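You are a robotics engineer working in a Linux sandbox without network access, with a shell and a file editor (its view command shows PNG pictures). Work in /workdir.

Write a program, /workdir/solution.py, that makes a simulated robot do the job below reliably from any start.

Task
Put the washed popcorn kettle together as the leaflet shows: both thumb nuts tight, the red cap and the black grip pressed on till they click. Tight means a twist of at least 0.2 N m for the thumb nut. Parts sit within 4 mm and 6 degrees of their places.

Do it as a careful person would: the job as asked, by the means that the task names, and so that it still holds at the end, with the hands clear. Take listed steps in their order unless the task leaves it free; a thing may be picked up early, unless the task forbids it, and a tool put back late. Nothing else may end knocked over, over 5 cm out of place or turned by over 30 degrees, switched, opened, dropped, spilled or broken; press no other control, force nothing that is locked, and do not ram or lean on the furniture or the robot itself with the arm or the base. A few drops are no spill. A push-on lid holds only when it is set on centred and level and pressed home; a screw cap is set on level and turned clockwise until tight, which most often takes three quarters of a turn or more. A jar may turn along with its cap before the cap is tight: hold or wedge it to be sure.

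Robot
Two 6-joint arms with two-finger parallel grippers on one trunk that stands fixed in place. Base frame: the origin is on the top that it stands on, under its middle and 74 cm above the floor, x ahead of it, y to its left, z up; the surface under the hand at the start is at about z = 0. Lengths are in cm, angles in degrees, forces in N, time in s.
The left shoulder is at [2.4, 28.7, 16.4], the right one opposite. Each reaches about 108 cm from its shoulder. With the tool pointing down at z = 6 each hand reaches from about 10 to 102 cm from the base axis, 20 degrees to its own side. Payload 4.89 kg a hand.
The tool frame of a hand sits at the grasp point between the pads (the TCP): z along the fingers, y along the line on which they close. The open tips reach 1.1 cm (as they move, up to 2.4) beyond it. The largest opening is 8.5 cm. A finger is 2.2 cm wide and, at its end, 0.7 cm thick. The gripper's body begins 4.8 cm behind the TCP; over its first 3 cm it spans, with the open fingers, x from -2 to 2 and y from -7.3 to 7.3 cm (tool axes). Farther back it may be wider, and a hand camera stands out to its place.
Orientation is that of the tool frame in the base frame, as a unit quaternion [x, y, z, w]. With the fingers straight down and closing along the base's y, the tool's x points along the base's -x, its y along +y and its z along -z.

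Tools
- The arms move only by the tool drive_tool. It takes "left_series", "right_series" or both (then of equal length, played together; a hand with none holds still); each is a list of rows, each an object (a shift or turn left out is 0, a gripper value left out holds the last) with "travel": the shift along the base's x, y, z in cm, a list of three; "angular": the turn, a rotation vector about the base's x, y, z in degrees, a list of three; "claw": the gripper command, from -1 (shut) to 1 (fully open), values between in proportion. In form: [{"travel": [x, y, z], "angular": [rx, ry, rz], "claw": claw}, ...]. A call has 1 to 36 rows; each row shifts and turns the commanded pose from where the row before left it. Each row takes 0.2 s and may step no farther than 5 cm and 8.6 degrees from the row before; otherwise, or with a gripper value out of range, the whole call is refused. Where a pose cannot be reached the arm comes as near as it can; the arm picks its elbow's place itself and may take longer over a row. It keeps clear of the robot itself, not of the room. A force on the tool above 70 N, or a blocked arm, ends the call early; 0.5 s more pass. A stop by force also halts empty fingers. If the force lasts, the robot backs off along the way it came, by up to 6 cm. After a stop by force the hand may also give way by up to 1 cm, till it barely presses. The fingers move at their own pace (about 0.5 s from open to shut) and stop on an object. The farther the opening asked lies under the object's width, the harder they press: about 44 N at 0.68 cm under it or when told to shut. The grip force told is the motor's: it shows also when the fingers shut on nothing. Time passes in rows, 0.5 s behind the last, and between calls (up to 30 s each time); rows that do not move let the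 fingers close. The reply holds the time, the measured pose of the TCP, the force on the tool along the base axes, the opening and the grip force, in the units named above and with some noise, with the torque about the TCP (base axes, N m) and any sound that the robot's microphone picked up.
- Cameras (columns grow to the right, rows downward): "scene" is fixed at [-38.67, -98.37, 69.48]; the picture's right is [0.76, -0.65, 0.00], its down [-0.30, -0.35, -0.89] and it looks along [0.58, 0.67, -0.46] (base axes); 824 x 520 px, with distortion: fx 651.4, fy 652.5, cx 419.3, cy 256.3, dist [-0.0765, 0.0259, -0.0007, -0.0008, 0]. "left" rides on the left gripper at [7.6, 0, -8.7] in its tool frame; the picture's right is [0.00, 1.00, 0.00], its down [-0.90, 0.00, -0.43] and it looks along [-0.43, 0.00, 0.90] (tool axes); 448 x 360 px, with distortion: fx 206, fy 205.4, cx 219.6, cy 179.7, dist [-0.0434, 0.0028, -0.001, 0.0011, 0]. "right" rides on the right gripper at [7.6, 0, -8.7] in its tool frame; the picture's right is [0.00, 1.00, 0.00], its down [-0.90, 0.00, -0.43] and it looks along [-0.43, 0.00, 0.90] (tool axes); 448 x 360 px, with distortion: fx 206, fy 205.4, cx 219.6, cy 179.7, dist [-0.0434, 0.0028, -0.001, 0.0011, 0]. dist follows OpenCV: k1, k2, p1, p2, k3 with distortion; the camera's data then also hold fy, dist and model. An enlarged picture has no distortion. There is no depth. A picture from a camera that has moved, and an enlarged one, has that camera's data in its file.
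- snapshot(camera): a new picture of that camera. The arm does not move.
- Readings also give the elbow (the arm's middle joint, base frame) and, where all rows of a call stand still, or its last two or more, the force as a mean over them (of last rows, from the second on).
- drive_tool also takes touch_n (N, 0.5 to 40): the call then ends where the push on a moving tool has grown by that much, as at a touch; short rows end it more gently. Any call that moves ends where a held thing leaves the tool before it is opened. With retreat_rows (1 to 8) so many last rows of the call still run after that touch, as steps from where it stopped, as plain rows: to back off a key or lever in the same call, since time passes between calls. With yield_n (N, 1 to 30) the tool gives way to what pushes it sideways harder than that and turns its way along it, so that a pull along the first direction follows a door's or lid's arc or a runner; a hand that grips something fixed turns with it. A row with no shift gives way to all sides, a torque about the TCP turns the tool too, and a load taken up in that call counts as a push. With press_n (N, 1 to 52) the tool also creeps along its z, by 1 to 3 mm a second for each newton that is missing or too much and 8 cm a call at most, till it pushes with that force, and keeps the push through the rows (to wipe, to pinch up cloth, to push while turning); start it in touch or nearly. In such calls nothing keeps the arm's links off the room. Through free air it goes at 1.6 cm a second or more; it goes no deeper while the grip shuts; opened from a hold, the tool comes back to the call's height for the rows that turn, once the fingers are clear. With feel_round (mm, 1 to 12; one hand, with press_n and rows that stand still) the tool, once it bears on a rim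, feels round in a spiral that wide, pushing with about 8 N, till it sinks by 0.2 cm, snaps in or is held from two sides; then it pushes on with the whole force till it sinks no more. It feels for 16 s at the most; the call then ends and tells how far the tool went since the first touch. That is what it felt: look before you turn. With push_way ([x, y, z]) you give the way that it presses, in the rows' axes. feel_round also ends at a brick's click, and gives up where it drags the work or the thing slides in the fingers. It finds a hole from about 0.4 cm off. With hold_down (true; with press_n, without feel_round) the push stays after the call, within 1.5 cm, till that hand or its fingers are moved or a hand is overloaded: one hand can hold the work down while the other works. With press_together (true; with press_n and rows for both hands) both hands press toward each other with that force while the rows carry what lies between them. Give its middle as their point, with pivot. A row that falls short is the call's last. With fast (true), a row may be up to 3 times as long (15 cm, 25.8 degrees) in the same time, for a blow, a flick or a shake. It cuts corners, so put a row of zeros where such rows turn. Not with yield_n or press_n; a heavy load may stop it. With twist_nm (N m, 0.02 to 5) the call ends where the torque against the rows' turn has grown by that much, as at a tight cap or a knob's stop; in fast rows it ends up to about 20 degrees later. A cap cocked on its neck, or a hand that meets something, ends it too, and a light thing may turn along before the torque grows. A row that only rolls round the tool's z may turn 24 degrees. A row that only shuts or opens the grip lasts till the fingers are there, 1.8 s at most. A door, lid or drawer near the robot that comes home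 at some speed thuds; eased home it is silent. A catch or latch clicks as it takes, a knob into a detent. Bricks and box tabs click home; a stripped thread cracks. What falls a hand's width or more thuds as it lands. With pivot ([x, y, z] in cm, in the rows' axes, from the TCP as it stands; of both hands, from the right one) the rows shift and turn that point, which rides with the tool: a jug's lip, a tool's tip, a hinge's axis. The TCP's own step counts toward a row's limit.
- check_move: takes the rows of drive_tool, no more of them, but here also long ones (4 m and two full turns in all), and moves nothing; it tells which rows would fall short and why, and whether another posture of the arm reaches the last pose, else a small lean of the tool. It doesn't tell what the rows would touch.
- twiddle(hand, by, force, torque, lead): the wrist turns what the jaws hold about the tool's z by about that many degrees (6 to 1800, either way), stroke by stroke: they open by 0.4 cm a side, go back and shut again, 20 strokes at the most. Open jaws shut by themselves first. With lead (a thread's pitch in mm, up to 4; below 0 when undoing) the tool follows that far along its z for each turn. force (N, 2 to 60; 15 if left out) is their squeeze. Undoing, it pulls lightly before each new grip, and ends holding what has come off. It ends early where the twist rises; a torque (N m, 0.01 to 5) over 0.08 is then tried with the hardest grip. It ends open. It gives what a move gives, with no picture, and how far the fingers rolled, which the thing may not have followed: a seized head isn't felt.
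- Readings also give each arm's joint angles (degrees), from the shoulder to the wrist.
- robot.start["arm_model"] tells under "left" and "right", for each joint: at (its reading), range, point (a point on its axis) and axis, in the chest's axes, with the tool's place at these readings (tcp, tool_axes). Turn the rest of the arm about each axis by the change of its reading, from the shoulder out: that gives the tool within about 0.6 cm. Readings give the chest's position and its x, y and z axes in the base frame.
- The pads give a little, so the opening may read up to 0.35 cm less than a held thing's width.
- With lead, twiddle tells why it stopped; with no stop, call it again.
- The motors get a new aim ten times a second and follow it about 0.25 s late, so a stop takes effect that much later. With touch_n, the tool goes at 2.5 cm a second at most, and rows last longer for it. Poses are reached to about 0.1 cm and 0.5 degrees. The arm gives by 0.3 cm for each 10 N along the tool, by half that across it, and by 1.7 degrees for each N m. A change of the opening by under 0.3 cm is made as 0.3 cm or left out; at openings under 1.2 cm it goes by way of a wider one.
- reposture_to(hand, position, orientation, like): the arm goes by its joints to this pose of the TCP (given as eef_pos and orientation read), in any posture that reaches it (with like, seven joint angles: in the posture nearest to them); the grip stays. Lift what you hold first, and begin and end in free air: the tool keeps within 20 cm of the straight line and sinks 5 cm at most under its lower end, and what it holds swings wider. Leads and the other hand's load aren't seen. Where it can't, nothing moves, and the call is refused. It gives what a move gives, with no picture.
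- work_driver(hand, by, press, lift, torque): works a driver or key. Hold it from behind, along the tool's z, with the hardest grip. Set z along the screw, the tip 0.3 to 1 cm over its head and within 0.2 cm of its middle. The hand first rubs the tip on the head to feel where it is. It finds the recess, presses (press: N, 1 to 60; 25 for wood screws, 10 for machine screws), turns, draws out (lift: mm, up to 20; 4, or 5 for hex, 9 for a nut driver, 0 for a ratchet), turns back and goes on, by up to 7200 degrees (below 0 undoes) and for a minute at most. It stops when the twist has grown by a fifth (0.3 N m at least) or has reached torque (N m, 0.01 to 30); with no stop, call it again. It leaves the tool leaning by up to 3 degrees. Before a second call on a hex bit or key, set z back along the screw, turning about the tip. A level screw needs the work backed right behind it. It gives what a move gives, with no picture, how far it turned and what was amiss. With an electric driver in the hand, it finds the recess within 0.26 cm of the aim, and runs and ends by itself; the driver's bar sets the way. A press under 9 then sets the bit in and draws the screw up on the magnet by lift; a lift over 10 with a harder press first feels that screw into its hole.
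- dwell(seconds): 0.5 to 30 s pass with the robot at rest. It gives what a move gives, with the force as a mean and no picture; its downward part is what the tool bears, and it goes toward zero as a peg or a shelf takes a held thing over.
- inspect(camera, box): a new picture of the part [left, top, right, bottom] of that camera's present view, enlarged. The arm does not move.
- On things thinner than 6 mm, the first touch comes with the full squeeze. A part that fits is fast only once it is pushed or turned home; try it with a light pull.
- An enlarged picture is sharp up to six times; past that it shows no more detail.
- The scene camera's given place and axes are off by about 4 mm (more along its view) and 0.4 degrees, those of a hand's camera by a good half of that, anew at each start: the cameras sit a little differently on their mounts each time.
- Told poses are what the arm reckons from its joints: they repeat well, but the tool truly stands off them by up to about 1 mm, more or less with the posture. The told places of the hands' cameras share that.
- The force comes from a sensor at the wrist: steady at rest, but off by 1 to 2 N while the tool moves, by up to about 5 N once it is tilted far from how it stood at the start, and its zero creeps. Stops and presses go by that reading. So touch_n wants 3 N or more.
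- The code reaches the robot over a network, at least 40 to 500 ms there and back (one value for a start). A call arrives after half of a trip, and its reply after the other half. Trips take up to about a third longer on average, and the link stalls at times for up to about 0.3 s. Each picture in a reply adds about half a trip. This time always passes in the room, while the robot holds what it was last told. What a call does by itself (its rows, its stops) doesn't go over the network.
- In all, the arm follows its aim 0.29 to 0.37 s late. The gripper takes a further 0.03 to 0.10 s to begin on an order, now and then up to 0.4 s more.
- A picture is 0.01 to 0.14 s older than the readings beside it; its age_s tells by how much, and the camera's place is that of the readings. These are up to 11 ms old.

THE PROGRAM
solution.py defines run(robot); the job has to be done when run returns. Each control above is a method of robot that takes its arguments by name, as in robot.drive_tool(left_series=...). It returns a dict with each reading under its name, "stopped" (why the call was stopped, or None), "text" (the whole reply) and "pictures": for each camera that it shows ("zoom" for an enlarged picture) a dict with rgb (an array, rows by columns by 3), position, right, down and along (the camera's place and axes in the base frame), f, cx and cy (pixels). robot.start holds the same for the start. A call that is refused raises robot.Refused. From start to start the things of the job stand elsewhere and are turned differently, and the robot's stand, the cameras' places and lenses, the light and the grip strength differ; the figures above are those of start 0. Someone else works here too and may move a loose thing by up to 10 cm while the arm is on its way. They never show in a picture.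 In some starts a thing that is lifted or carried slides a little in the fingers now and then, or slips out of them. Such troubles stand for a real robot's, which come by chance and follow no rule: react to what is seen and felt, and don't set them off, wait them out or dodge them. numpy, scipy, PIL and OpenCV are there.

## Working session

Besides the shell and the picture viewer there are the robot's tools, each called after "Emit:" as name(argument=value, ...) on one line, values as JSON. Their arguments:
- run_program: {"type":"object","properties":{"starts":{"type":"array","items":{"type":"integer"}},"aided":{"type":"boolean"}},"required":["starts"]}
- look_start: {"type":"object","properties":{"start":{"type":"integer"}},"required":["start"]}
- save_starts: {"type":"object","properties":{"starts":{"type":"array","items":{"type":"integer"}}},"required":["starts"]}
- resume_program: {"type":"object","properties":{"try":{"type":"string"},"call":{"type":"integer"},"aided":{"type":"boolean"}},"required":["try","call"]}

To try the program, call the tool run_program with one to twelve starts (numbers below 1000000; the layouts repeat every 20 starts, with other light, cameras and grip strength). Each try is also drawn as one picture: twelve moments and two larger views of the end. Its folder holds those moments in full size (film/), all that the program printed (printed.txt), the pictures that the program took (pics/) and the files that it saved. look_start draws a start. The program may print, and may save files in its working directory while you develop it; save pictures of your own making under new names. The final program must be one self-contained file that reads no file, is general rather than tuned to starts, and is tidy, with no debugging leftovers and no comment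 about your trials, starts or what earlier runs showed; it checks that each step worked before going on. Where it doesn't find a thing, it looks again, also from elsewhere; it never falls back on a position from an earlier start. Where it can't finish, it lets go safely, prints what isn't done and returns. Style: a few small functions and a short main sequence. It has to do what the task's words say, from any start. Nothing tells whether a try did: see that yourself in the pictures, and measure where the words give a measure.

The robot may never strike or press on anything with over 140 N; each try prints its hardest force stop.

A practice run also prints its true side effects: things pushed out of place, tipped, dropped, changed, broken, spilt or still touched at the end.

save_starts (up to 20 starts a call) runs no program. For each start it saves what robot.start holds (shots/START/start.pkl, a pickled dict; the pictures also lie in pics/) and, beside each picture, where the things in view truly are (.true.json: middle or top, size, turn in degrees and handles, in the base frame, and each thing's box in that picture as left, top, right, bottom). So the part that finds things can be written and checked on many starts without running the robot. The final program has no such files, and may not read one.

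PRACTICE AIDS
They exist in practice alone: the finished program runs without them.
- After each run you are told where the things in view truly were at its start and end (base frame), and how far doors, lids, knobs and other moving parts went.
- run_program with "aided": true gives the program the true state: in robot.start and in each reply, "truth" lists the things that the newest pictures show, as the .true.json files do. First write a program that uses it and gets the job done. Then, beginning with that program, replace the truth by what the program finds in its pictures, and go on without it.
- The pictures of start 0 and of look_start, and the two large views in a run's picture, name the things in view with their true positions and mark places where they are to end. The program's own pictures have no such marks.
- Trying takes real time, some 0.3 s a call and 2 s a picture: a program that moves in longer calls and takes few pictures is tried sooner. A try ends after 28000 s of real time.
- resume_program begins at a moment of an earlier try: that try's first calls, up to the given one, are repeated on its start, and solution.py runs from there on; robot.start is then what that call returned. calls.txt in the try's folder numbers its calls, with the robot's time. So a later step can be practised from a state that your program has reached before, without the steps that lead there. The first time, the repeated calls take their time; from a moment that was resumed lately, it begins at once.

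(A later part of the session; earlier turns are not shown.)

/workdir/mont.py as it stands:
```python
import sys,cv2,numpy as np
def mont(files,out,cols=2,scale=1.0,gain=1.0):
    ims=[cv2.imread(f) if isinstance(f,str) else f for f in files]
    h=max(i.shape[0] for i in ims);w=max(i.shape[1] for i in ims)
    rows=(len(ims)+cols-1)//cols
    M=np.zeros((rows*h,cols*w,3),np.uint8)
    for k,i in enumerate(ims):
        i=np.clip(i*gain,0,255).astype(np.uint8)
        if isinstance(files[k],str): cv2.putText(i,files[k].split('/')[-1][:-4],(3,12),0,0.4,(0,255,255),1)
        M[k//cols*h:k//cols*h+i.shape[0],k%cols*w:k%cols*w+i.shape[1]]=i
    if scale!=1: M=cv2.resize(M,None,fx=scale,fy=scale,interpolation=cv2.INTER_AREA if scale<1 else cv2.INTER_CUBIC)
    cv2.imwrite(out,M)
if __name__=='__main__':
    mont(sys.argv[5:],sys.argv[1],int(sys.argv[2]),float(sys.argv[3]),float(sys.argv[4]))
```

Emit:
run_program(starts=[167,168,169,170,171,172,173,174,175,176,177,178])

```text
start 167: the program ran to its end; ended at 1258 s after 612 calls; force stops 0; side effects: none; picture: runs/042_start167/film.png
truly, at the start (base frame, cm): inner pot middle [59.1, 24.4, 4.1], turned -125.0 degrees; stirrer middle [22.6, -18.4, 6.3], turned -87.0 degrees; crossbar middle [45.4, -28.2, 1.7], turned -87.0 degrees; spacer middle [35.4, -37.7, 0.8], turned -130.0 degrees; half lid middle [14.1, 27.7, 1.5], turned 90.0 degrees; half lid middle [29.1, 20.6, 1.5], turned -4.0 degrees; shaft bush middle [49.7, -0.5, 0.7], turned -166.0 degrees; drive gear middle [31.7, 34.0, 0.8], turned 36.0 degrees; thumb nut middle [37.6, -20.0, 0.8], turned 40.0 degrees; thumb nut middle [26.7, -43.0, 0.8], turned 102.0 degrees; shaft cap middle [32.8, -25.9, 0.9], turned -69.0 degrees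; handle grip middle [37.6, 45.3, 1.3], turned 72.0 degrees; kettle leaflet middle [63.2, -16.6, 13.3], turned -89.0 degrees; wooden rest middle [45.4, -28.2, 0.7], turned -87.0 degrees; kettle shell middle [32.2, 3.0, 6.2], turned -90.0 degrees; decaf pod carton middle [85.5, -19.0, 5.0], turned 95.0 degrees
truly, at the end (base frame, cm): inner pot middle [35.0, 3.0, 6.3], turned -94.0 degrees; stirrer middle [35.0, 3.0, 8.8], turned -91.0 degrees; crossbar middle [35.0, 3.0, 10.8], turned 90.0 degrees; spacer middle [35.0, 13.4, 9.8], turned 110.0 degrees; half lid middle [39.9, 3.0, 11.2], turned 91.0 degrees; spacer middle [35.0, -7.4, 9.8], turned -159.0 degrees; half lid middle [30.0, 3.0, 11.2], turned -91.0 degrees; shaft bush middle [35.0, 3.0, 11.8], turned -143.0 degrees; drive gear middle [35.0, 3.0, 13.3], turned 89.0 degrees; thumb nut middle [35.0, -7.4, 11.8], turned 59.0 degrees; thumb nut middle [35.0, 13.4, 11.8], turned 18.0 degrees; shaft cap middle [35.0, 3.0, 15.0], turned -54.0 degrees; handle grip middle [22.0, 3.0, 10.3], turned 60.0 degrees
The kettle is put together.

start 168: the program ran to its end; ended at 1150 s after 620 calls; force stops 0; side effects: none; picture: runs/042_start168/film.png
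truly, at the start (base frame, cm): inner pot middle [48.5, 30.1, 4.1], turned 115.0 degrees; stirrer middle [21.4, -31.9, 6.3], turned 179.0 degrees; crossbar middle [40.9, -22.3, 1.7], turned -72.0 degrees; spacer middle [9.7, -8.9, 0.8], turned -36.0 degrees; half lid middle [6.5, 16.9, 1.5], turned 9.0 degrees; spacer middle [47.9, -47.4, 0.8], turned -11.0 degrees; half lid middle [28.4, 25.8, 1.5], turned -88.0 degrees; shaft bush middle [45.0, -37.2, 0.7], turned -151.0 degrees; thumb nut middle [25.7, -42.9, 0.8], turned -88.0 degrees; thumb nut middle [28.9, -14.2, 0.8], turned -129.0 degrees; shaft cap middle [49.6, -27.9, 0.9], turned 57.0 degrees; handle grip middle [47.6, 47.9, 1.3], turned -175.0 degrees; kettle leaflet middle [63.8, -27.1, 13.3], turned -88.0 degrees; kettle shell middle [32.2, 3.0, 6.2], turned -90.0 degrees; wooden rest middle [40.9, -22.3, 0.7], turned -72.0 degrees; decaf pod carton middle [85.5, -19.0, 5.0], turned 95.0 degrees
truly, at the end (base frame, cm): inner pot middle [35.1, 2.9, 6.3], turned 114.0 degrees; stirrer middle [35.0, 2.9, 8.8], turned 90.0 degrees; crossbar middle [35.0, 3.0, 10.8], turned -90.0 degrees; half lid middle [39.8, 2.9, 11.2], turned 90.0 degrees; half lid middle [30.1, 3.1, 11.2], turned -91.0 degrees; drive gear middle [35.0, 2.9, 13.3], turned 90.0 degrees; thumb nut middle [34.9, -7.4, 11.8], turned -170.0 degrees; thumb nut middle [35.0, 13.4, 11.8], turned -135.0 degrees; shaft cap middle [35.0, 2.9, 15.0], turned 73.0 degrees; handle grip middle [22.0, 3.0, 10.3], turned 46.0 degrees
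half lid: the fingers did not get it
half lid: it is not where it was seen
The kettle is put together.

start 169: the program ran to its end; ended at 1464 s after 755 calls; force stops 0; side effects: none; picture: runs/042_start169/film.png
truly, at the start (base frame, cm): inner pot middle [57.2, 29.1, 4.1], turned 157.0 degrees; stirrer middle [26.1, -21.1, 6.3], turned -111.0 degrees; crossbar middle [42.7, -27.2, 1.7], turned -89.0 degrees; spacer middle [40.4, -47.4, 0.8], turned -99.0 degrees; half lid middle [15.5, 22.9, 1.5], turned 156.0 degrees; spacer middle [36.4, -39.9, 0.8], turned -59.0 degrees; half lid middle [31.0, 25.8, 1.5], turned -89.0 degrees; shaft bush middle [47.3, -37.9, 0.7], turned -118.0 degrees; drive gear middle [39.9, 42.6, 0.8], turned -13.0 degrees; thumb nut middle [22.4, -38.8, 0.8], turned 158.0 degrees; shaft cap middle [29.9, -45.5, 0.9], turned -42.0 degrees; handle grip middle [41.2, 53.5, 1.3], turned -123.0 degrees; kettle leaflet middle [63.9, -24.0, 13.3], turned -90.0 degrees; wooden rest middle [42.7, -27.2, 0.7], turned -89.0 degrees; kettle shell middle [32.2, 3.0, 6.2], turned -90.0 degrees; pod stand leaflet middle [88.6, 32.0, 13.3], turned 90.0 degrees
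truly, at the end (base frame, cm): inner pot middle [34.9, 3.0, 6.3], turned 142.0 degrees; stirrer middle [35.0, 3.0, 8.8], turned -90.0 degrees; crossbar middle [34.9, 3.0, 10.8], turned -90.0 degrees; half lid middle [39.8, 2.9, 11.2], turned 90.0 degrees; half lid middle [30.1, 3.0, 11.5], turned -90.0 degrees; drive gear middle [35.0, 3.0, 13.3], turned -90.0 degrees; thumb nut middle [35.0, 13.4, 11.8], turned 118.0 degrees; shaft cap middle [35.0, 3.0, 15.0], turned -102.0 degrees; handle grip middle [22.0, 3.0, 10.3], turned 48.0 degrees
thumb nut: the right arm did not get there: stopped in row 7 (right hand): the held thing left the tool; the commanded pose is now the measured one
thumb nut: there is no way to its seat
half lid: it could not be lifted
black grip: the left arm did not get there: stopped in row 11 (left hand): the held thing left the tool; the commanded pose is now the measured one
The kettle is put together.

start 170: the program ran to its end; ended at 1197 s after 611 calls; force stops 0; side effects: none; picture: runs/042_start170/film.png
truly, at the start (base frame, cm): inner pot middle [55.3, 20.6, 4.1], turned 62.0 degrees; stirrer middle [29.6, -30.8, 6.3], turned -75.0 degrees; crossbar middle [46.5, -32.4, 1.7], turned -74.0 degrees; spacer middle [16.8, -24.4, 0.8], turned 92.0 degrees; half lid middle [10.3, 11.9, 1.5], turned 168.0 degrees; half lid middle [29.6, 15.2, 1.5], turned -62.0 degrees; shaft bush middle [42.6, -60.9, 0.7], turned 167.0 degrees; drive gear middle [24.6, 35.0, 0.8], turned 49.0 degrees; thumb nut middle [26.6, -56.9, 0.8], turned -151.0 degrees; thumb nut middle [42.8, -51.6, 0.8], turned 98.0 degrees; shaft cap middle [17.4, -42.8, 0.9], turned 82.0 degrees; handle grip middle [38.2, 28.4, 1.3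], turned -150.0 degrees; kettle shell middle [32.2, -7.0, 6.2], turned -90.0 degrees; pod stand leaflet middle [88.6, 22.0, 13.3], turned 90.0 degrees
truly, at the end (base frame, cm): inner pot middle [35.0, -7.1, 6.3], turned 17.0 degrees; crossbar middle [35.0, -7.0, 10.8], turned 90.0 degrees; spacer middle [35.0, 3.4, 9.8], turned -13.0 degrees; half lid middle [39.8, -7.1, 11.2], turned 90.0 degrees; spacer middle [34.9, -17.4, 9.8], turned -93.0 degrees; half lid middle [30.1, -7.0, 11.2], turned -91.0 degrees; drive gear middle [35.0, -7.1, 13.3], turned 89.0 degrees; thumb nut middle [34.9, -17.4, 11.8], turned 112.0 degrees; thumb nut middle [35.0, 3.4, 11.8], turned 120.0 degrees; shaft cap middle [35.0, -7.1, 15.0], turned 21.0 degrees; handle grip middle [22.0, -6.9, 10.3], turned 60.0 degrees
stirrer: it is not where it was seen
half lid: it could not be lifted
The kettle is put together.

start 171: the program ran to its end; ended at 1207 s after 617 calls; force stops 0; side effects: none; picture: runs/042_start171/film.png
truly, at the start (base frame, cm): inner pot middle [59.0, 28.5, 4.1], turned -178.0 degrees; stirrer middle [22.0, -18.9, 6.3], turned 0.0 degrees; crossbar middle [42.8, -24.7, 1.7], turned -84.0 degrees; spacer middle [46.1, -45.6, 0.8], turned -107.0 degrees; half lid middle [8.5, 13.5, 1.5], turned -2.0 degrees; spacer middle [24.7, -30.9, 0.8], turned 104.0 degrees; half lid middle [36.6, 31.8, 1.5], turned -76.0 degrees; shaft bush middle [40.6, -43.0, 0.7], turned -11.0 degrees; drive gear middle [34.4, 45.7, 0.8], turned -83.0 degrees; thumb nut middle [22.9, -39.4, 0.8], turned -114.0 degrees; thumb nut middle [33.1, -17.0, 0.8], turned -7.0 degrees; shaft cap middle [29.8, -34.9, 0.9], turned -76.0 degrees; handle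 grip middle [19.1, 36.6, 1.3], turned 96.0 degrees; kettle leaflet middle [61.7, -19.8, 13.3], turned -82.0 degrees; wooden rest middle [42.8, -24.7, 0.7], turned -84.0 degrees; kettle shell middle [32.2, 3.0, 6.2], turned -90.0 degrees
truly, at the end (base frame, cm): inner pot middle [35.0, 2.9, 6.3], turned 167.0 degrees; stirrer middle [35.0, 2.9, 8.8], turned -91.0 degrees; crossbar middle [34.9, 2.9, 10.8], turned 90.0 degrees; half lid middle [39.9, 2.9, 11.2], turned 90.0 degrees; spacer middle [34.9, -7.4, 9.8], turned 30.0 degrees; half lid middle [30.0, 3.0, 11.2], turned -90.0 degrees; shaft bush middle [35.0, 2.9, 11.8], turned -174.0 degrees; drive gear middle [35.0, 2.9, 13.3], turned -2.0 degrees; thumb nut middle [34.9, -7.4, 11.8], turned 106.0 degrees; thumb nut middle [35.0, 13.4, 11.8], turned 15.0 degrees; shaft cap middle [35.0, 2.9, 15.0], turned -165.0 degrees; handle grip middle [21.9, 3.0, 10.3], turned 60.0 degrees
stirrer: it is not where it was seen
drive gear: the left arm did not get there: stopped in row 5 (left hand): the held thing left the tool; the commanded pose is now the measured one
The kettle is put together.

start 172: the program ran to its end; ended at 1226 s after 634 calls; force stops 0; side effects: none; picture: runs/042_start172/film.png
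truly, at the start (base frame, cm): inner pot middle [56.6, 25.3, 4.1], turned -22.0 degrees; stirrer middle [19.4, -20.2, 6.3], turned 137.0 degrees; crossbar middle [44.8, -22.7, 1.7], turned -85.0 degrees; spacer middle [46.9, 2.1, 0.8], turned -106.0 degrees; spacer middle [36.4, -19.6, 0.8], turned -103.0 degrees; half lid middle [36.7, 26.5, 1.5], turned -76.0 degrees; shaft bush middle [37.2, -28.9, 0.7], turned -167.0 degrees; thumb nut middle [30.4, -40.7, 0.8], turned 173.0 degrees; thumb nut middle [30.9, -35.4, 0.8], turned 139.0 degrees; shaft cap middle [23.5, -41.9, 0.9], turned -173.0 degrees; handle grip middle [37.7, 44.8, 1.3], turned 61.0 degrees; kettle leaflet middle [63.2, -24.4, 13.3], turned -92.0 degrees; kettle shell middle [32.2, 3.0, 6.2], turned -90.0 degrees; wooden rest middle [44.8, -22.7, 0.7], turned -85.0 degrees; pod stand leaflet middle [88.6, 32.0, 13.3], turned 90.0 degrees; decaf pod carton middle [85.5, -19.0, 5.0], turned 95.0 degrees
truly, at the end (base frame, cm): inner pot middle [35.0, 3.0, 6.3], turned 8.0 degrees; stirrer middle [35.0, 3.0, 8.8], turned 180.0 degrees; crossbar middle [34.9, 3.0, 10.8], turned -90.0 degrees; half lid middle [39.9, 3.0, 11.2], turned 90.0 degrees; half lid middle [30.0, 3.1, 11.2], turned -91.0 degrees; drive gear middle [35.0, 3.1, 13.3], turned -180.0 degrees; thumb nut middle [35.0, 13.4, 11.8], turned 73.0 degrees; thumb nut middle [35.0, -7.4, 11.8], turned 12.0 degrees; shaft cap middle [35.0, 3.0, 15.0], turned 99.0 degrees; handle grip middle [22.0, 3.0, 10.3], turned 89.0 degrees
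half lid: the fingers did not get it
half lid: it is not where it was seen
The kettle is put together.

start 173: the program ran to its end; ended at 1141 s after 593 calls; force stops 0; side effects: none; picture: runs/042_start173/film.png
truly, at the start (base frame, cm): inner pot middle [62.8, 13.2, 4.1], turned 111.0 degrees; stirrer middle [29.2, -31.1, 6.3], turned -75.0 degrees; crossbar middle [45.5, -34.0, 1.7], turned -90.0 degrees; spacer middle [37.9, -57.7, 0.8], turned -49.0 degrees; half lid middle [10.0, 17.2, 1.5], turned 79.0 degrees; spacer middle [27.5, -43.7, 0.8], turned -39.0 degrees; half lid middle [34.8, 16.9, 1.5], turned -57.0 degrees; drive gear middle [41.7, 32.0, 0.8], turned 136.0 degrees; thumb nut middle [12.3, -16.1, 0.8], turned -18.0 degrees; thumb nut middle [45.2, -54.5, 0.8], turned 155.0 degrees; shaft cap middle [21.4, -49.5, 0.9], turned -13.0 degrees; handle grip middle [20.3, 23.3, 1.3], turned -6.0 degrees; pod stand leaflet middle [88.6, 22.0, 13.3], turned 90.0 degrees; kettle shell middle [32.2, -7.0, 6.2], turned -90.0 degrees
truly, at the end (base frame, cm): inner pot middle [35.0, -6.9, 6.3], turned 81.0 degrees; stirrer middle [34.9, -7.0, 8.8], turned -90.0 degrees; crossbar middle [35.0, -7.0, 10.8], turned 90.0 degrees; half lid middle [30.0, -7.0, 11.2], turned -90.0 degrees; spacer middle [34.9, -17.4, 9.8], turned -128.0 degrees; half lid middle [39.8, -7.0, 11.2], turned 89.0 degrees; drive gear middle [34.9, -7.0, 13.3], turned 90.0 degrees; thumb nut middle [34.8, -17.4, 11.8], turned -85.0 degrees; thumb nut middle [35.0, 3.4, 11.8], turned 180.0 degrees; shaft cap middle [34.9, -7.0, 15.0], turned -87.0 degrees; handle grip middle [21.9, -6.9, 10.3], turned 83.0 degrees
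The kettle is put together.

start 174: the program ran to its end; ended at 1132 s after 611 calls; force stops 0; side effects: none; picture: runs/042_start174/film.png
truly, at the start (base frame, cm): inner pot middle [49.9, 8.7, 4.1], turned -83.0 degrees; stirrer middle [26.2, -31.2, 6.3], turned 87.0 degrees; crossbar middle [43.4, -32.9, 1.7], turned -89.0 degrees; half lid middle [10.3, 26.6, 1.5], turned -102.0 degrees; spacer middle [26.5, -53.3, 0.8], turned 118.0 degrees; half lid middle [23.5, 20.4, 1.5], turned -80.0 degrees; shaft bush middle [25.5, -44.9, 0.7], turned 0.0 degrees; drive gear middle [31.6, 36.1, 0.8], turned 98.0 degrees; thumb nut middle [32.6, -47.4, 0.8], turned 146.0 degrees; thumb nut middle [9.0, -14.5, 0.8], turned -143.0 degrees; shaft cap middle [31.2, -42.8, 0.9], turned 79.0 degrees; handle grip middle [48.2, 29.1, 1.3], turned 7.0 degrees; pod stand leaflet middle [83.6, 22.0, 13.3], turned 90.0 degrees
truly, at the end (base frame, cm): inner pot middle [30.0, -7.1, 6.3], turned -113.0 degrees; stirrer middle [30.0, -7.1, 8.8], turned -1.0 degrees; crossbar middle [29.9, -7.1, 10.8], turned 90.0 degrees; spacer middle [29.9, -17.4, 9.8], turned -159.0 degrees; half lid middle [25.0, -7.1, 11.2], turned -90.0 degrees; half lid middle [34.8, -7.1, 11.2], turned 89.0 degrees; drive gear middle [30.0, -7.0, 13.3], turned 179.0 degrees; thumb nut middle [30.0, 3.4, 11.8], turned 64.0 degrees; thumb nut middle [29.9, -17.4, 11.8], turned 148.0 degrees; shaft cap middle [30.0, -7.1, 15.0], turned -10.0 degrees; handle grip middle [17.0, -7.0, 10.3], turned 74.0 degrees
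The kettle is put together.

start 175: the program ran to its end; ended at 1444 s after 619 calls; force stops 0; side effects: none; picture: runs/042_start175/film.png
truly, at the start (base frame, cm): inner pot middle [51.5, 27.2, 4.1], turned -155.0 degrees; stirrer middle [30.6, -25.8, 6.3], turned -85.0 degrees; crossbar middle [47.0, -24.3, 1.7], turned -85.0 degrees; spacer middle [36.7, -47.6, 0.8], turned 105.0 degrees; half lid middle [24.0, 32.4, 1.5], turned 100.0 degrees; spacer middle [8.1, -6.5, 0.8], turned 89.0 degrees; half lid middle [10.2, 22.5, 1.5], turned -109.0 degrees; shaft bush middle [40.5, -36.8, 0.7], turned -31.0 degrees; drive gear middle [44.7, 43.6, 0.8], turned 93.0 degrees; thumb nut middle [15.2, -33.5, 0.8], turned -155.0 degrees; thumb nut middle [33.9, -38.3, 0.8], turned 34.0 degrees; handle grip middle [27.6, 54.3, 1.3], turned -104.0 degrees; kettle leaflet middle [63.8, -26.7, 13.3], turned -90.0 degrees; wooden rest middle [47.0, -24.3, 0.7], turned -85.0 degrees; pod stand leaflet middle [88.6, 32.0, 13.3], turned 90.0 degrees; kettle shell middle [32.2, 3.0, 6.2], turned -90.0 degrees
truly, at the end (base frame, cm): inner pot middle [35.0, 3.0, 6.3], turned -110.0 degrees; stirrer middle [34.9, 3.0, 8.8], turned -90.0 degrees; crossbar middle [34.9, 3.0, 10.8], turned -90.0 degrees; half lid middle [30.0, 2.9, 11.2], turned -91.0 degrees; spacer middle [34.9, -7.4, 9.8], turned 49.0 degrees; half lid middle [39.9, 2.8, 11.2], turned 90.0 degrees; shaft bush middle [35.0, 3.0, 11.8], turned -53.0 degrees; drive gear middle [34.9, 3.0, 13.3], turned 90.0 degrees; thumb nut middle [34.9, -7.4, 11.8], turned 46.0 degrees; thumb nut middle [35.0, 13.4, 11.8], turned -79.0 degrees; shaft cap middle [34.9, 3.0, 15.0], turned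 -159.0 degrees; handle grip middle [22.0, 3.0, 10.3], turned 39.0 degrees
The kettle is put together.

start 176: the program ran to its end; ended at 1251 s after 661 calls; force stops 0; side effects: none; picture: runs/042_start176/film.png
truly, at the start (base frame, cm): inner pot middle [50.9, 29.6, 4.1], turned -98.0 degrees; stirrer middle [31.1, -22.8, 6.3], turned 64.0 degrees; crossbar middle [45.5, -24.0, 1.7], turned -90.0 degrees; spacer middle [6.9, -22.7, 0.8], turned -30.0 degrees; half lid middle [9.4, 15.3, 1.5], turned 35.0 degrees; spacer middle [42.6, -39.6, 0.8], turned 40.0 degrees; half lid middle [32.3, 26.3, 1.5], turned -84.0 degrees; shaft bush middle [36.4, -41.4, 0.7], turned 170.0 degrees; drive gear middle [22.7, 44.7, 0.8], turned -16.0 degrees; thumb nut middle [50.6, -42.3, 0.8], turned 136.0 degrees; thumb nut middle [49.7, -49.5, 0.8], turned 130.0 degrees; shaft cap middle [10.4, -14.5, 0.9], turned 4.0 degrees; handle grip middle [32.3, 40.7, 1.3], turned 165.0 degrees; kettle leaflet middle [64.2, -25.0, 13.3], turned -88.0 degrees; wooden rest middle [45.5, -24.0, 0.7], turned -90.0 degrees; kettle shell middle [32.2, 3.0, 6.2], turned -90.0 degrees
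truly, at the end (base frame, cm): inner pot middle [35.0, 2.9, 6.3], turned -98.0 degrees; stirrer middle [35.0, 3.0, 8.8], turned 90.0 degrees; crossbar middle [34.9, 3.0, 10.8], turned -91.0 degrees; spacer middle [34.9, -7.4, 9.8], turned 168.0 degrees; half lid middle [39.8, 2.9, 11.2], turned 90.0 degrees; half lid middle [30.0, 2.9, 11.2], turned -91.0 degrees; drive gear middle [35.0, 3.0, 13.3], turned 0.0 degrees; thumb nut middle [35.0, 13.4, 11.8], turned 160.0 degrees; thumb nut middle [34.8, -7.4, 11.8], turned -162.0 degrees; shaft cap middle [35.0, 3.0, 15.0], turned 49.0 degrees; handle grip middle [21.9, 3.1, 10.3], turned 82.0 degrees
shaft bush: the fingers did not get it
shaft bush: it is not where it was seen
black grip: it has slid too far in the fingers
The kettle is put together.

start 177: the program ran to its end; ended at 1498 s after 761 calls; force stops 0; side effects: none; picture: runs/042_start177/film.png
truly, at the start (base frame, cm): inner pot middle [47.6, 31.3, 4.1], turned -13.0 degrees; stirrer middle [26.1, -20.1, 6.3], turned -33.0 degrees; crossbar middle [45.5, -24.0, 1.7], turned -90.0 degrees; spacer middle [38.8, -25.7, 0.8], turned -179.0 degrees; half lid middle [8.3, 17.5, 1.5], turned 159.0 degrees; spacer middle [37.4, -40.3, 0.8], turned -51.0 degrees; half lid middle [30.4, 28.1, 1.5], turned -69.0 degrees; shaft bush middle [8.1, -0.1, 0.7], turned 141.0 degrees; drive gear middle [18.7, 41.7, 0.8], turned 81.0 degrees; thumb nut middle [27.4, -38.2, 0.8], turned -137.0 degrees; shaft cap middle [32.9, -39.4, 0.9], turned -31.0 degrees; handle grip middle [37.2, 52.1, 1.3], turned -86.0 degrees; pod stand leaflet middle [88.6, 32.0, 13.3], turned 90.0 degrees
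truly, at the end (base frame, cm): inner pot middle [35.1, 2.9, 6.3], turned -13.0 degrees; stirrer middle [35.0, 2.9, 8.8], turned -1.0 degrees; crossbar middle [35.0, 2.9, 10.8], turned -91.0 degrees; spacer middle [35.0, -7.5, 9.8], turned -119.0 degrees; half lid middle [40.0, 3.0, 11.2], turned 89.0 degrees; spacer middle [35.0, 13.4, 9.8], turned -156.0 degrees; half lid middle [30.1, 2.9, 11.2], turned -91.0 degrees; shaft bush middle [35.0, 2.9, 11.8], turned 170.0 degrees; drive gear middle [35.1, 2.9, 13.3], turned 179.0 degrees; thumb nut middle [35.0, 13.4, 11.8], turned 125.0 degrees; thumb nut middle [34.9, -7.4, 11.8], turned 40.0 degrees; shaft cap middle [35.0, 2.9, 15.0], turned -106.0 degrees; handle grip middle [22.0, 3.0, 10.3], turned 74.0 degrees
thumb nut: the fingers did not get it
thumb nut: it is not where it was seen
The kettle is put together.

start 178: the program ran to its end; ended at 1179 s after 644 calls; force stops 0; side effects: none; picture: runs/042_start178/film.png
truly, at the start (base frame, cm): inner pot middle [48.9, 24.6, 4.1], turned -2.0 degrees; stirrer middle [24.1, -23.3, 6.3], turned 81.0 degrees; crossbar middle [46.9, -25.1, 1.7], turned -83.0 degrees; spacer middle [37.5, -21.6, 0.8], turned -114.0 degrees; half lid middle [14.9, 23.4, 1.5], turned -175.0 degrees; spacer middle [38.8, -15.8, 0.8], turned 163.0 degrees; half lid middle [30.3, 26.3, 1.5], turned -105.0 degrees; shaft bush middle [37.2, -41.1, 0.7], turned -92.0 degrees; drive gear middle [18.7, 45.2, 0.8], turned -45.0 degrees; thumb nut middle [38.4, -45.7, 0.8], turned -12.0 degrees; thumb nut middle [25.9, -36.9, 0.8], turned 147.0 degrees; handle grip middle [47.0, 50.3, 1.3], turned -72.0 degrees; kettle leaflet middle [63.0, -25.4,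 13.3], turned -89.0 degrees; wooden rest middle [46.9, -25.1, 0.7], turned -83.0 degrees; kettle shell middle [32.2, 3.0, 6.2], turned -90.0 degrees; decaf pod carton middle [85.5, -19.0, 5.0], turned 95.0 degrees
truly, at the end (base frame, cm): inner pot middle [35.0, 2.9, 6.3], turned 28.0 degrees; stirrer middle [35.0, 3.0, 8.8], turned 89.0 degrees; crossbar middle [34.9, 2.9, 10.8], turned 89.0 degrees; spacer middle [34.9, -7.4, 9.8], turned -53.0 degrees; half lid middle [39.9, 2.9, 11.2], turned 90.0 degrees; spacer middle [35.0, 13.4, 9.8], turned -136.0 degrees; half lid middle [30.0, 3.0, 11.2], turned -91.0 degrees; shaft bush middle [35.0, 2.9, 11.8], turned -167.0 degrees; drive gear middle [35.0, 3.0, 13.3], turned -1.0 degrees; thumb nut middle [34.8, -7.4, 11.8], turned 40.0 degrees; shaft cap middle [35.0, 3.0, 15.0], turned 163.0 degrees; handle grip middle [22.0, 3.1, 10.3], turned 75.0 degrees
thumb nut: the fingers did not get it
thumb nut: it is not where it was seen
The kettle is put together.
```

```bash
cd /workdir && md5sum solution.py && ls runs/042_start169/pics | grep png | tail -60 | tr '\n' ' '; echo; ls runs/042_start169/film; grep -n "twiddle\|snapshot" runs/042_start169/calls.txt; wc -l runs/042_start169/calls.txt
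```

```text
caa64cbf9d4141c0697d46e479ee5c65  solution.py
426_zoom.png 431_zoom.png 442_zoom.png 460_zoom.png 464_zoom.png 472_zoom.png 477_zoom.png 487_zoom.png 507_zoom.png 511_zoom.png 515_zoom.png 523_zoom.png 529_left.png 533_left.png 534_zoom.png 538_zoom.png 541_zoom.png 545_zoom.png 554_zoom.png 559_zoom.png 562_zoom.png 565_zoom.png 576_zoom.png 577_zoom.png 581_zoom.png 585_zoom.png 590_zoom.png 596_zoom.png 607_zoom.png 608_zoom.png 614_zoom.png 619_zoom.png 624_zoom.png 636_zoom.png 637_zoom.png 643_zoom.png 651_zoom.png 656_zoom.png 666_zoom.png 667_zoom.png 671_zoom.png 679_zoom.png 684_zoom.png 691_zoom.png 695_zoom.png 700_zoom.png 708_left.png 709_zoom.png 710_zoom.png 714_zoom.png 719_zoom.png 727_zoom.png 733_zoom.png 744_zoom.png 764_zoom.png 770_zoom.png 778_zoom.png 783_zoom.png 786_zoom.png 794_zoom.png 
00_0s.png
01_43s.png
02_83s.png
03_155s.png
04_218s.png
05_310s.png
06_436s.png
07_602s.png
08_892s.png
09_1113s.png
10_1304s.png
11_1464s.png
7:7 12.4 s snapshot
11:11 17.7 s snapshot
18:18 24.3 s snapshot
23:23 29.3 s snapshot
81:81 112.2 s snapshot
97:97 125.0 s snapshot
108:108 140.5 s snapshot
310:310 443.3 s snapshot
405:405 669.2 s twiddle
406:406 730.7 s twiddle
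407:407 764.8 s twiddle
448:448 891.9 s twiddle
449:449 951.0 s twiddle
450:450 984.6 s twiddle
478:478 1026.3 s snapshot
482:482 1030.3 s snapshot
653:653 1288.8 s snapshot
755 runs/042_start169/calls.txt
```

View /workdir/runs/042_start169/film.png

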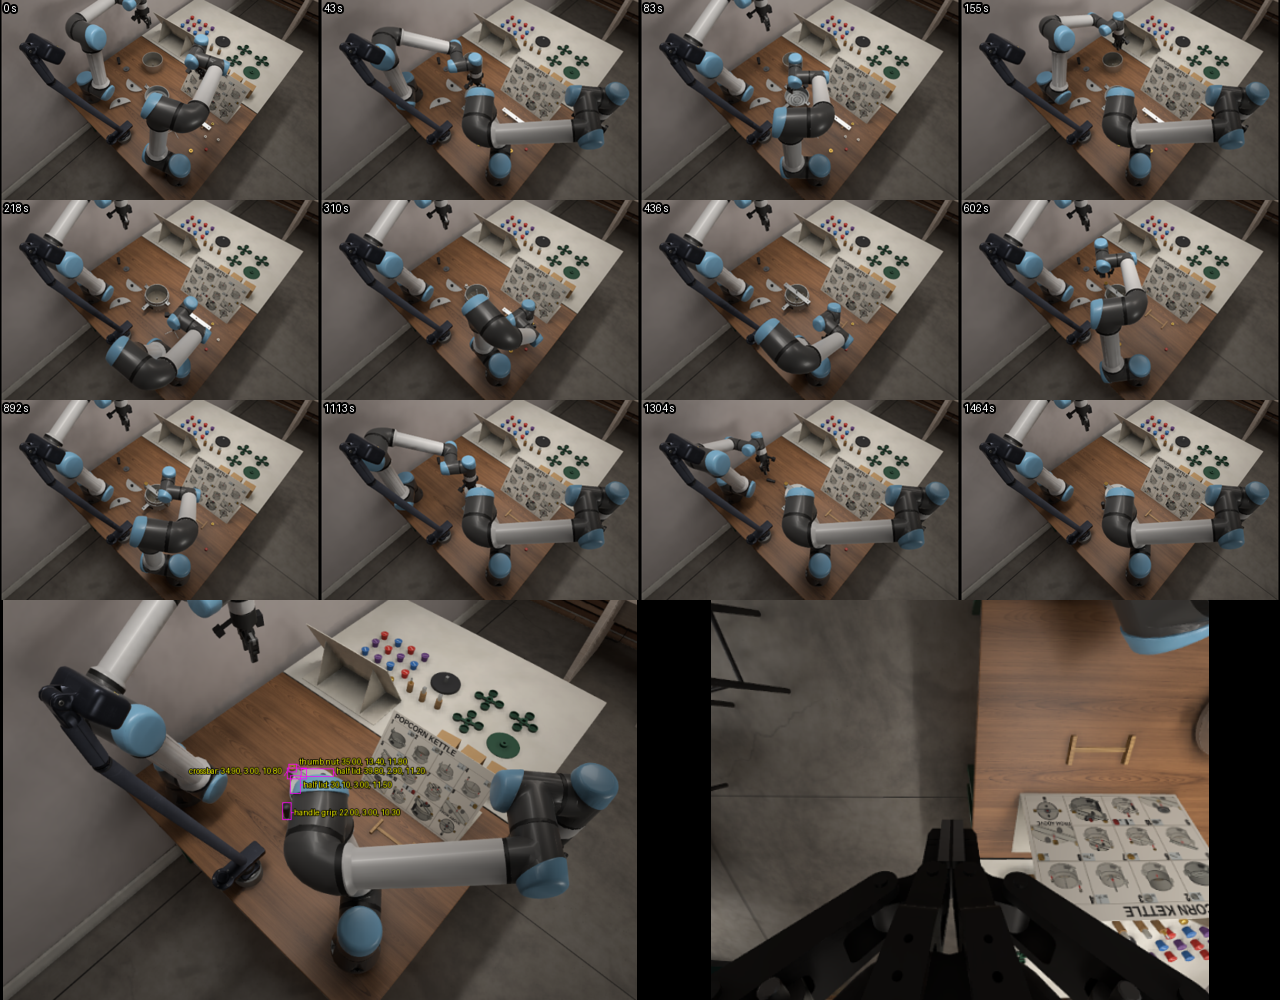

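```bash
cd /workdir && P=runs/042_start169/pics && python3 mont.py /tmp/m169.png 3 1.0 1.1 $P/554_zoom.png $P/559_zoom.png $P/565_zoom.png $P/576_zoom.png $P/585_zoom.png $P/590_zoom.png $P/596_zoom.png $P/607_zoom.png $P/708_left.png; sed -n 500,560p runs/042_start169/calls.txt | tr '\n' ';'; cat $P/607_zoom.json; cat dev.py; cat offline.py | head -60; ls exp | tr '\n' ' '
```

```text
500 1054.8 s drive_tool;501 1056.0 s drive_tool;502 1056.3 s inspect;503 1056.7 s check_move;504 1057.8 s drive_tool;505 1059.4 s check_move;506 1064.7 s drive_tool;507 1064.9 s inspect;508 1065.5 s check_move;509 1066.5 s drive_tool;510 1066.8 s inspect;511 1067.5 s check_move;512 1068.5 s drive_tool;513 1068.7 s inspect;514 1071.1 s drive_tool;515 1072.3 s drive_tool;516 1073.5 s drive_tool;517 1074.7 s drive_tool;518 1075.9 s drive_tool;519 1077.7 s drive_tool;520 1079.1 s drive_tool;521 1080.5 s drive_tool;522 1081.7 s drive_tool;523 1083.7 s drive_tool;524 1084.0 s inspect;525 1084.6 s inspect;526 1086.0 s drive_tool;527 1086.4 s check_move;528 1091.5 s drive_tool;529 1091.7 s inspect;530 1093.3 s drive_tool;531 1093.8 s check_move;532 1097.6 s drive_tool;533 1097.8 s inspect;534 1099.2 s drive_tool;535 1102.9 s drive_tool;536 1104.0 s drive_tool;537 1105.2 s drive_tool;538 1105.5 s inspect;539 1105.9 s check_move;540 1107.1 s drive_tool;541 1108.1 s check_move;542 1112.9 s drive_tool;543 1113.1 s inspect;544 1115.5 s drive_tool;545 1116.7 s drive_tool;546 1117.9 s drive_tool;547 1119.1 s drive_tool;548 1120.3 s drive_tool;549 1122.3 s drive_tool;550 1123.3 s drive_tool;551 1124.5 s drive_tool;552 1125.7 s drive_tool;553 1127.7 s drive_tool;554 1127.9 s inspect;555 1128.5 s inspect;556 1130.5 s drive_tool;557 1130.8 s check_move;558 1135.5 s drive_tool;559 1135.9 s check_move;560 1139.5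 s drive_tool;{"position": [22.61, 3.12, 29.74], "right": [0.0208, 0.9998, -0.0011], "down": [0.9021, -0.0183, 0.4311], "along": [0.4309, -0.01, -0.9023], "f": 476.3, "cx": 215.1, "cy": 228.1, "age_s": 0.055}import json,cv2,numpy as np
def load(f):
    f=f[:-4] if f.endswith('.png') else f
    p=json.load(open(f+'.json')); p['rgb']=cv2.imread(f+'.png')[...,::-1].copy()
    for k in('position','right','down','along'): p[k]=np.array(p[k],float)
    return p
def proj(p,P):
    v=(np.asarray(P,float)-p['position'])@np.array([p['right'],p['down'],p['along']]).T
    x,y=v[...,0]/v[...,2],v[...,1]/v[...,2]
    if 'dist' in p:
        k1,k2,p1,p2,k3=p['dist']; r=x*x+y*y; k=1+k1*r+k2*r*r
        x,y=x*k+2*p1*x*y+p2*(r+2*x*x),y*k+p1*(r+2*y*y)+2*p2*x*y
    o=np.stack([p['cx']+p['f']*x,p['cy']+p.get('fy',p['f'])*y],-1)
    o[v[...,2]<=0.1]=-1e4
    return o
def ray(p,u,v):
    K=np.array([[p['f'],0,p['cx']],[0,p.get('fy',p['f']),p['cy']],[0,0,1]])
    x,y=cv2.undistortPoints(np.array([[[u,v]]],float),K,np.array(p.get('dist',[0]*5),float))[0,0]
    return x*p['right']+y*p['down']+p['along']
def onz(p,u,v,z):
    d=ray(p,u,v); return p['position']+d*(z-p['position'][2])/d[2]
def plane(p,o,a,b,half,res,grid=1.0,gain=1.2):
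    n=int(2*half/res); g=(np.arange(n)-n/2+.5)*res
    P=np.array(o,float)+g[None,:,None]*np.array(a,float)+g[:,None,None]*np.array(b,float)
    m=proj(p,P).astype(np.float32)
    im=cv2.remap(p['rgb'][...,::-1],m[...,0],m[...,1],cv2.INTER_CUBIC)
    im=np.clip(im*float(gain),0,255).astype(np.uint8)
    if grid:
        ov=im.copy()
        for t in np.arange(-np.floor(half/grid)*grid,half,grid):
            k=int(round(t/res+n/2-.5)); c=(0,255,255) if abs(t)<1e-6 else (255,255,0)
            cv2.line(ov,(k,0),(k,n),c,1); cv2.line(ov,(0,k),(n,k),c,1)
        im=cv2.addWeighted(im,.7,ov,.3,0)
    return im
def top(p,c,half,res,grid=1.0,gain=1.2): return plane(p,c,[0,-1,0],[-1,0,0],half,res,grid,gain)
"dev: the sources without a robot"
import glob,pickle,sys,json,time
exec(compile(''.join(open(f).read() for f in sorted(glob.glob('/workdir/src/*_*.py'))),'solution_src','exec'))
np.set_printoptions(suppress=True,linewidth=200,precision=2)
def six(T): return np.concatenate([T[:3,3],Rotation.from_matrix(T[:3,:3]).as_rotvec(degrees=True)]).round(2)
NAMES={'kettle shell':SHELL,'kettle leaflet':LEAFLET,'wooden rest':REST,'inner pot':POT,'stirrer':STIRRER,'spacer':SPACER,'crossbar':BAR,'thumb nut':NUT,'half lid':LID,'shaft bush':BUSH,'drive gear':GEAR,'handle grip':GRIP,'shaft cap':CAP}
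def frame_of(n,c,yaw):
    x,y,z=c; f=flat(x,y,0,yaw)
    if n=='kettle shell': return flat(x+2.8,y)
    if n in('kettle leaflet','wooden rest'): return f@flat(yaw=90)
    if n=='crossbar': return f@flat(0,0,1.4,90)
    if n=='half lid': return f@flat(0,4.9,0,-90)
    if n=='handle grip': return f@pose((3.5,0,1.08),(0,-86.4,0))
    return f
LAY=json.load(open('/workdir/layouts.json'))
common.py e1.py e2.py e3.py e4.py e5.py e6.py flip.py lay.py log.py r144.py sab.py selfcol.py selfcol2.py slant.py survey_only.py 
```

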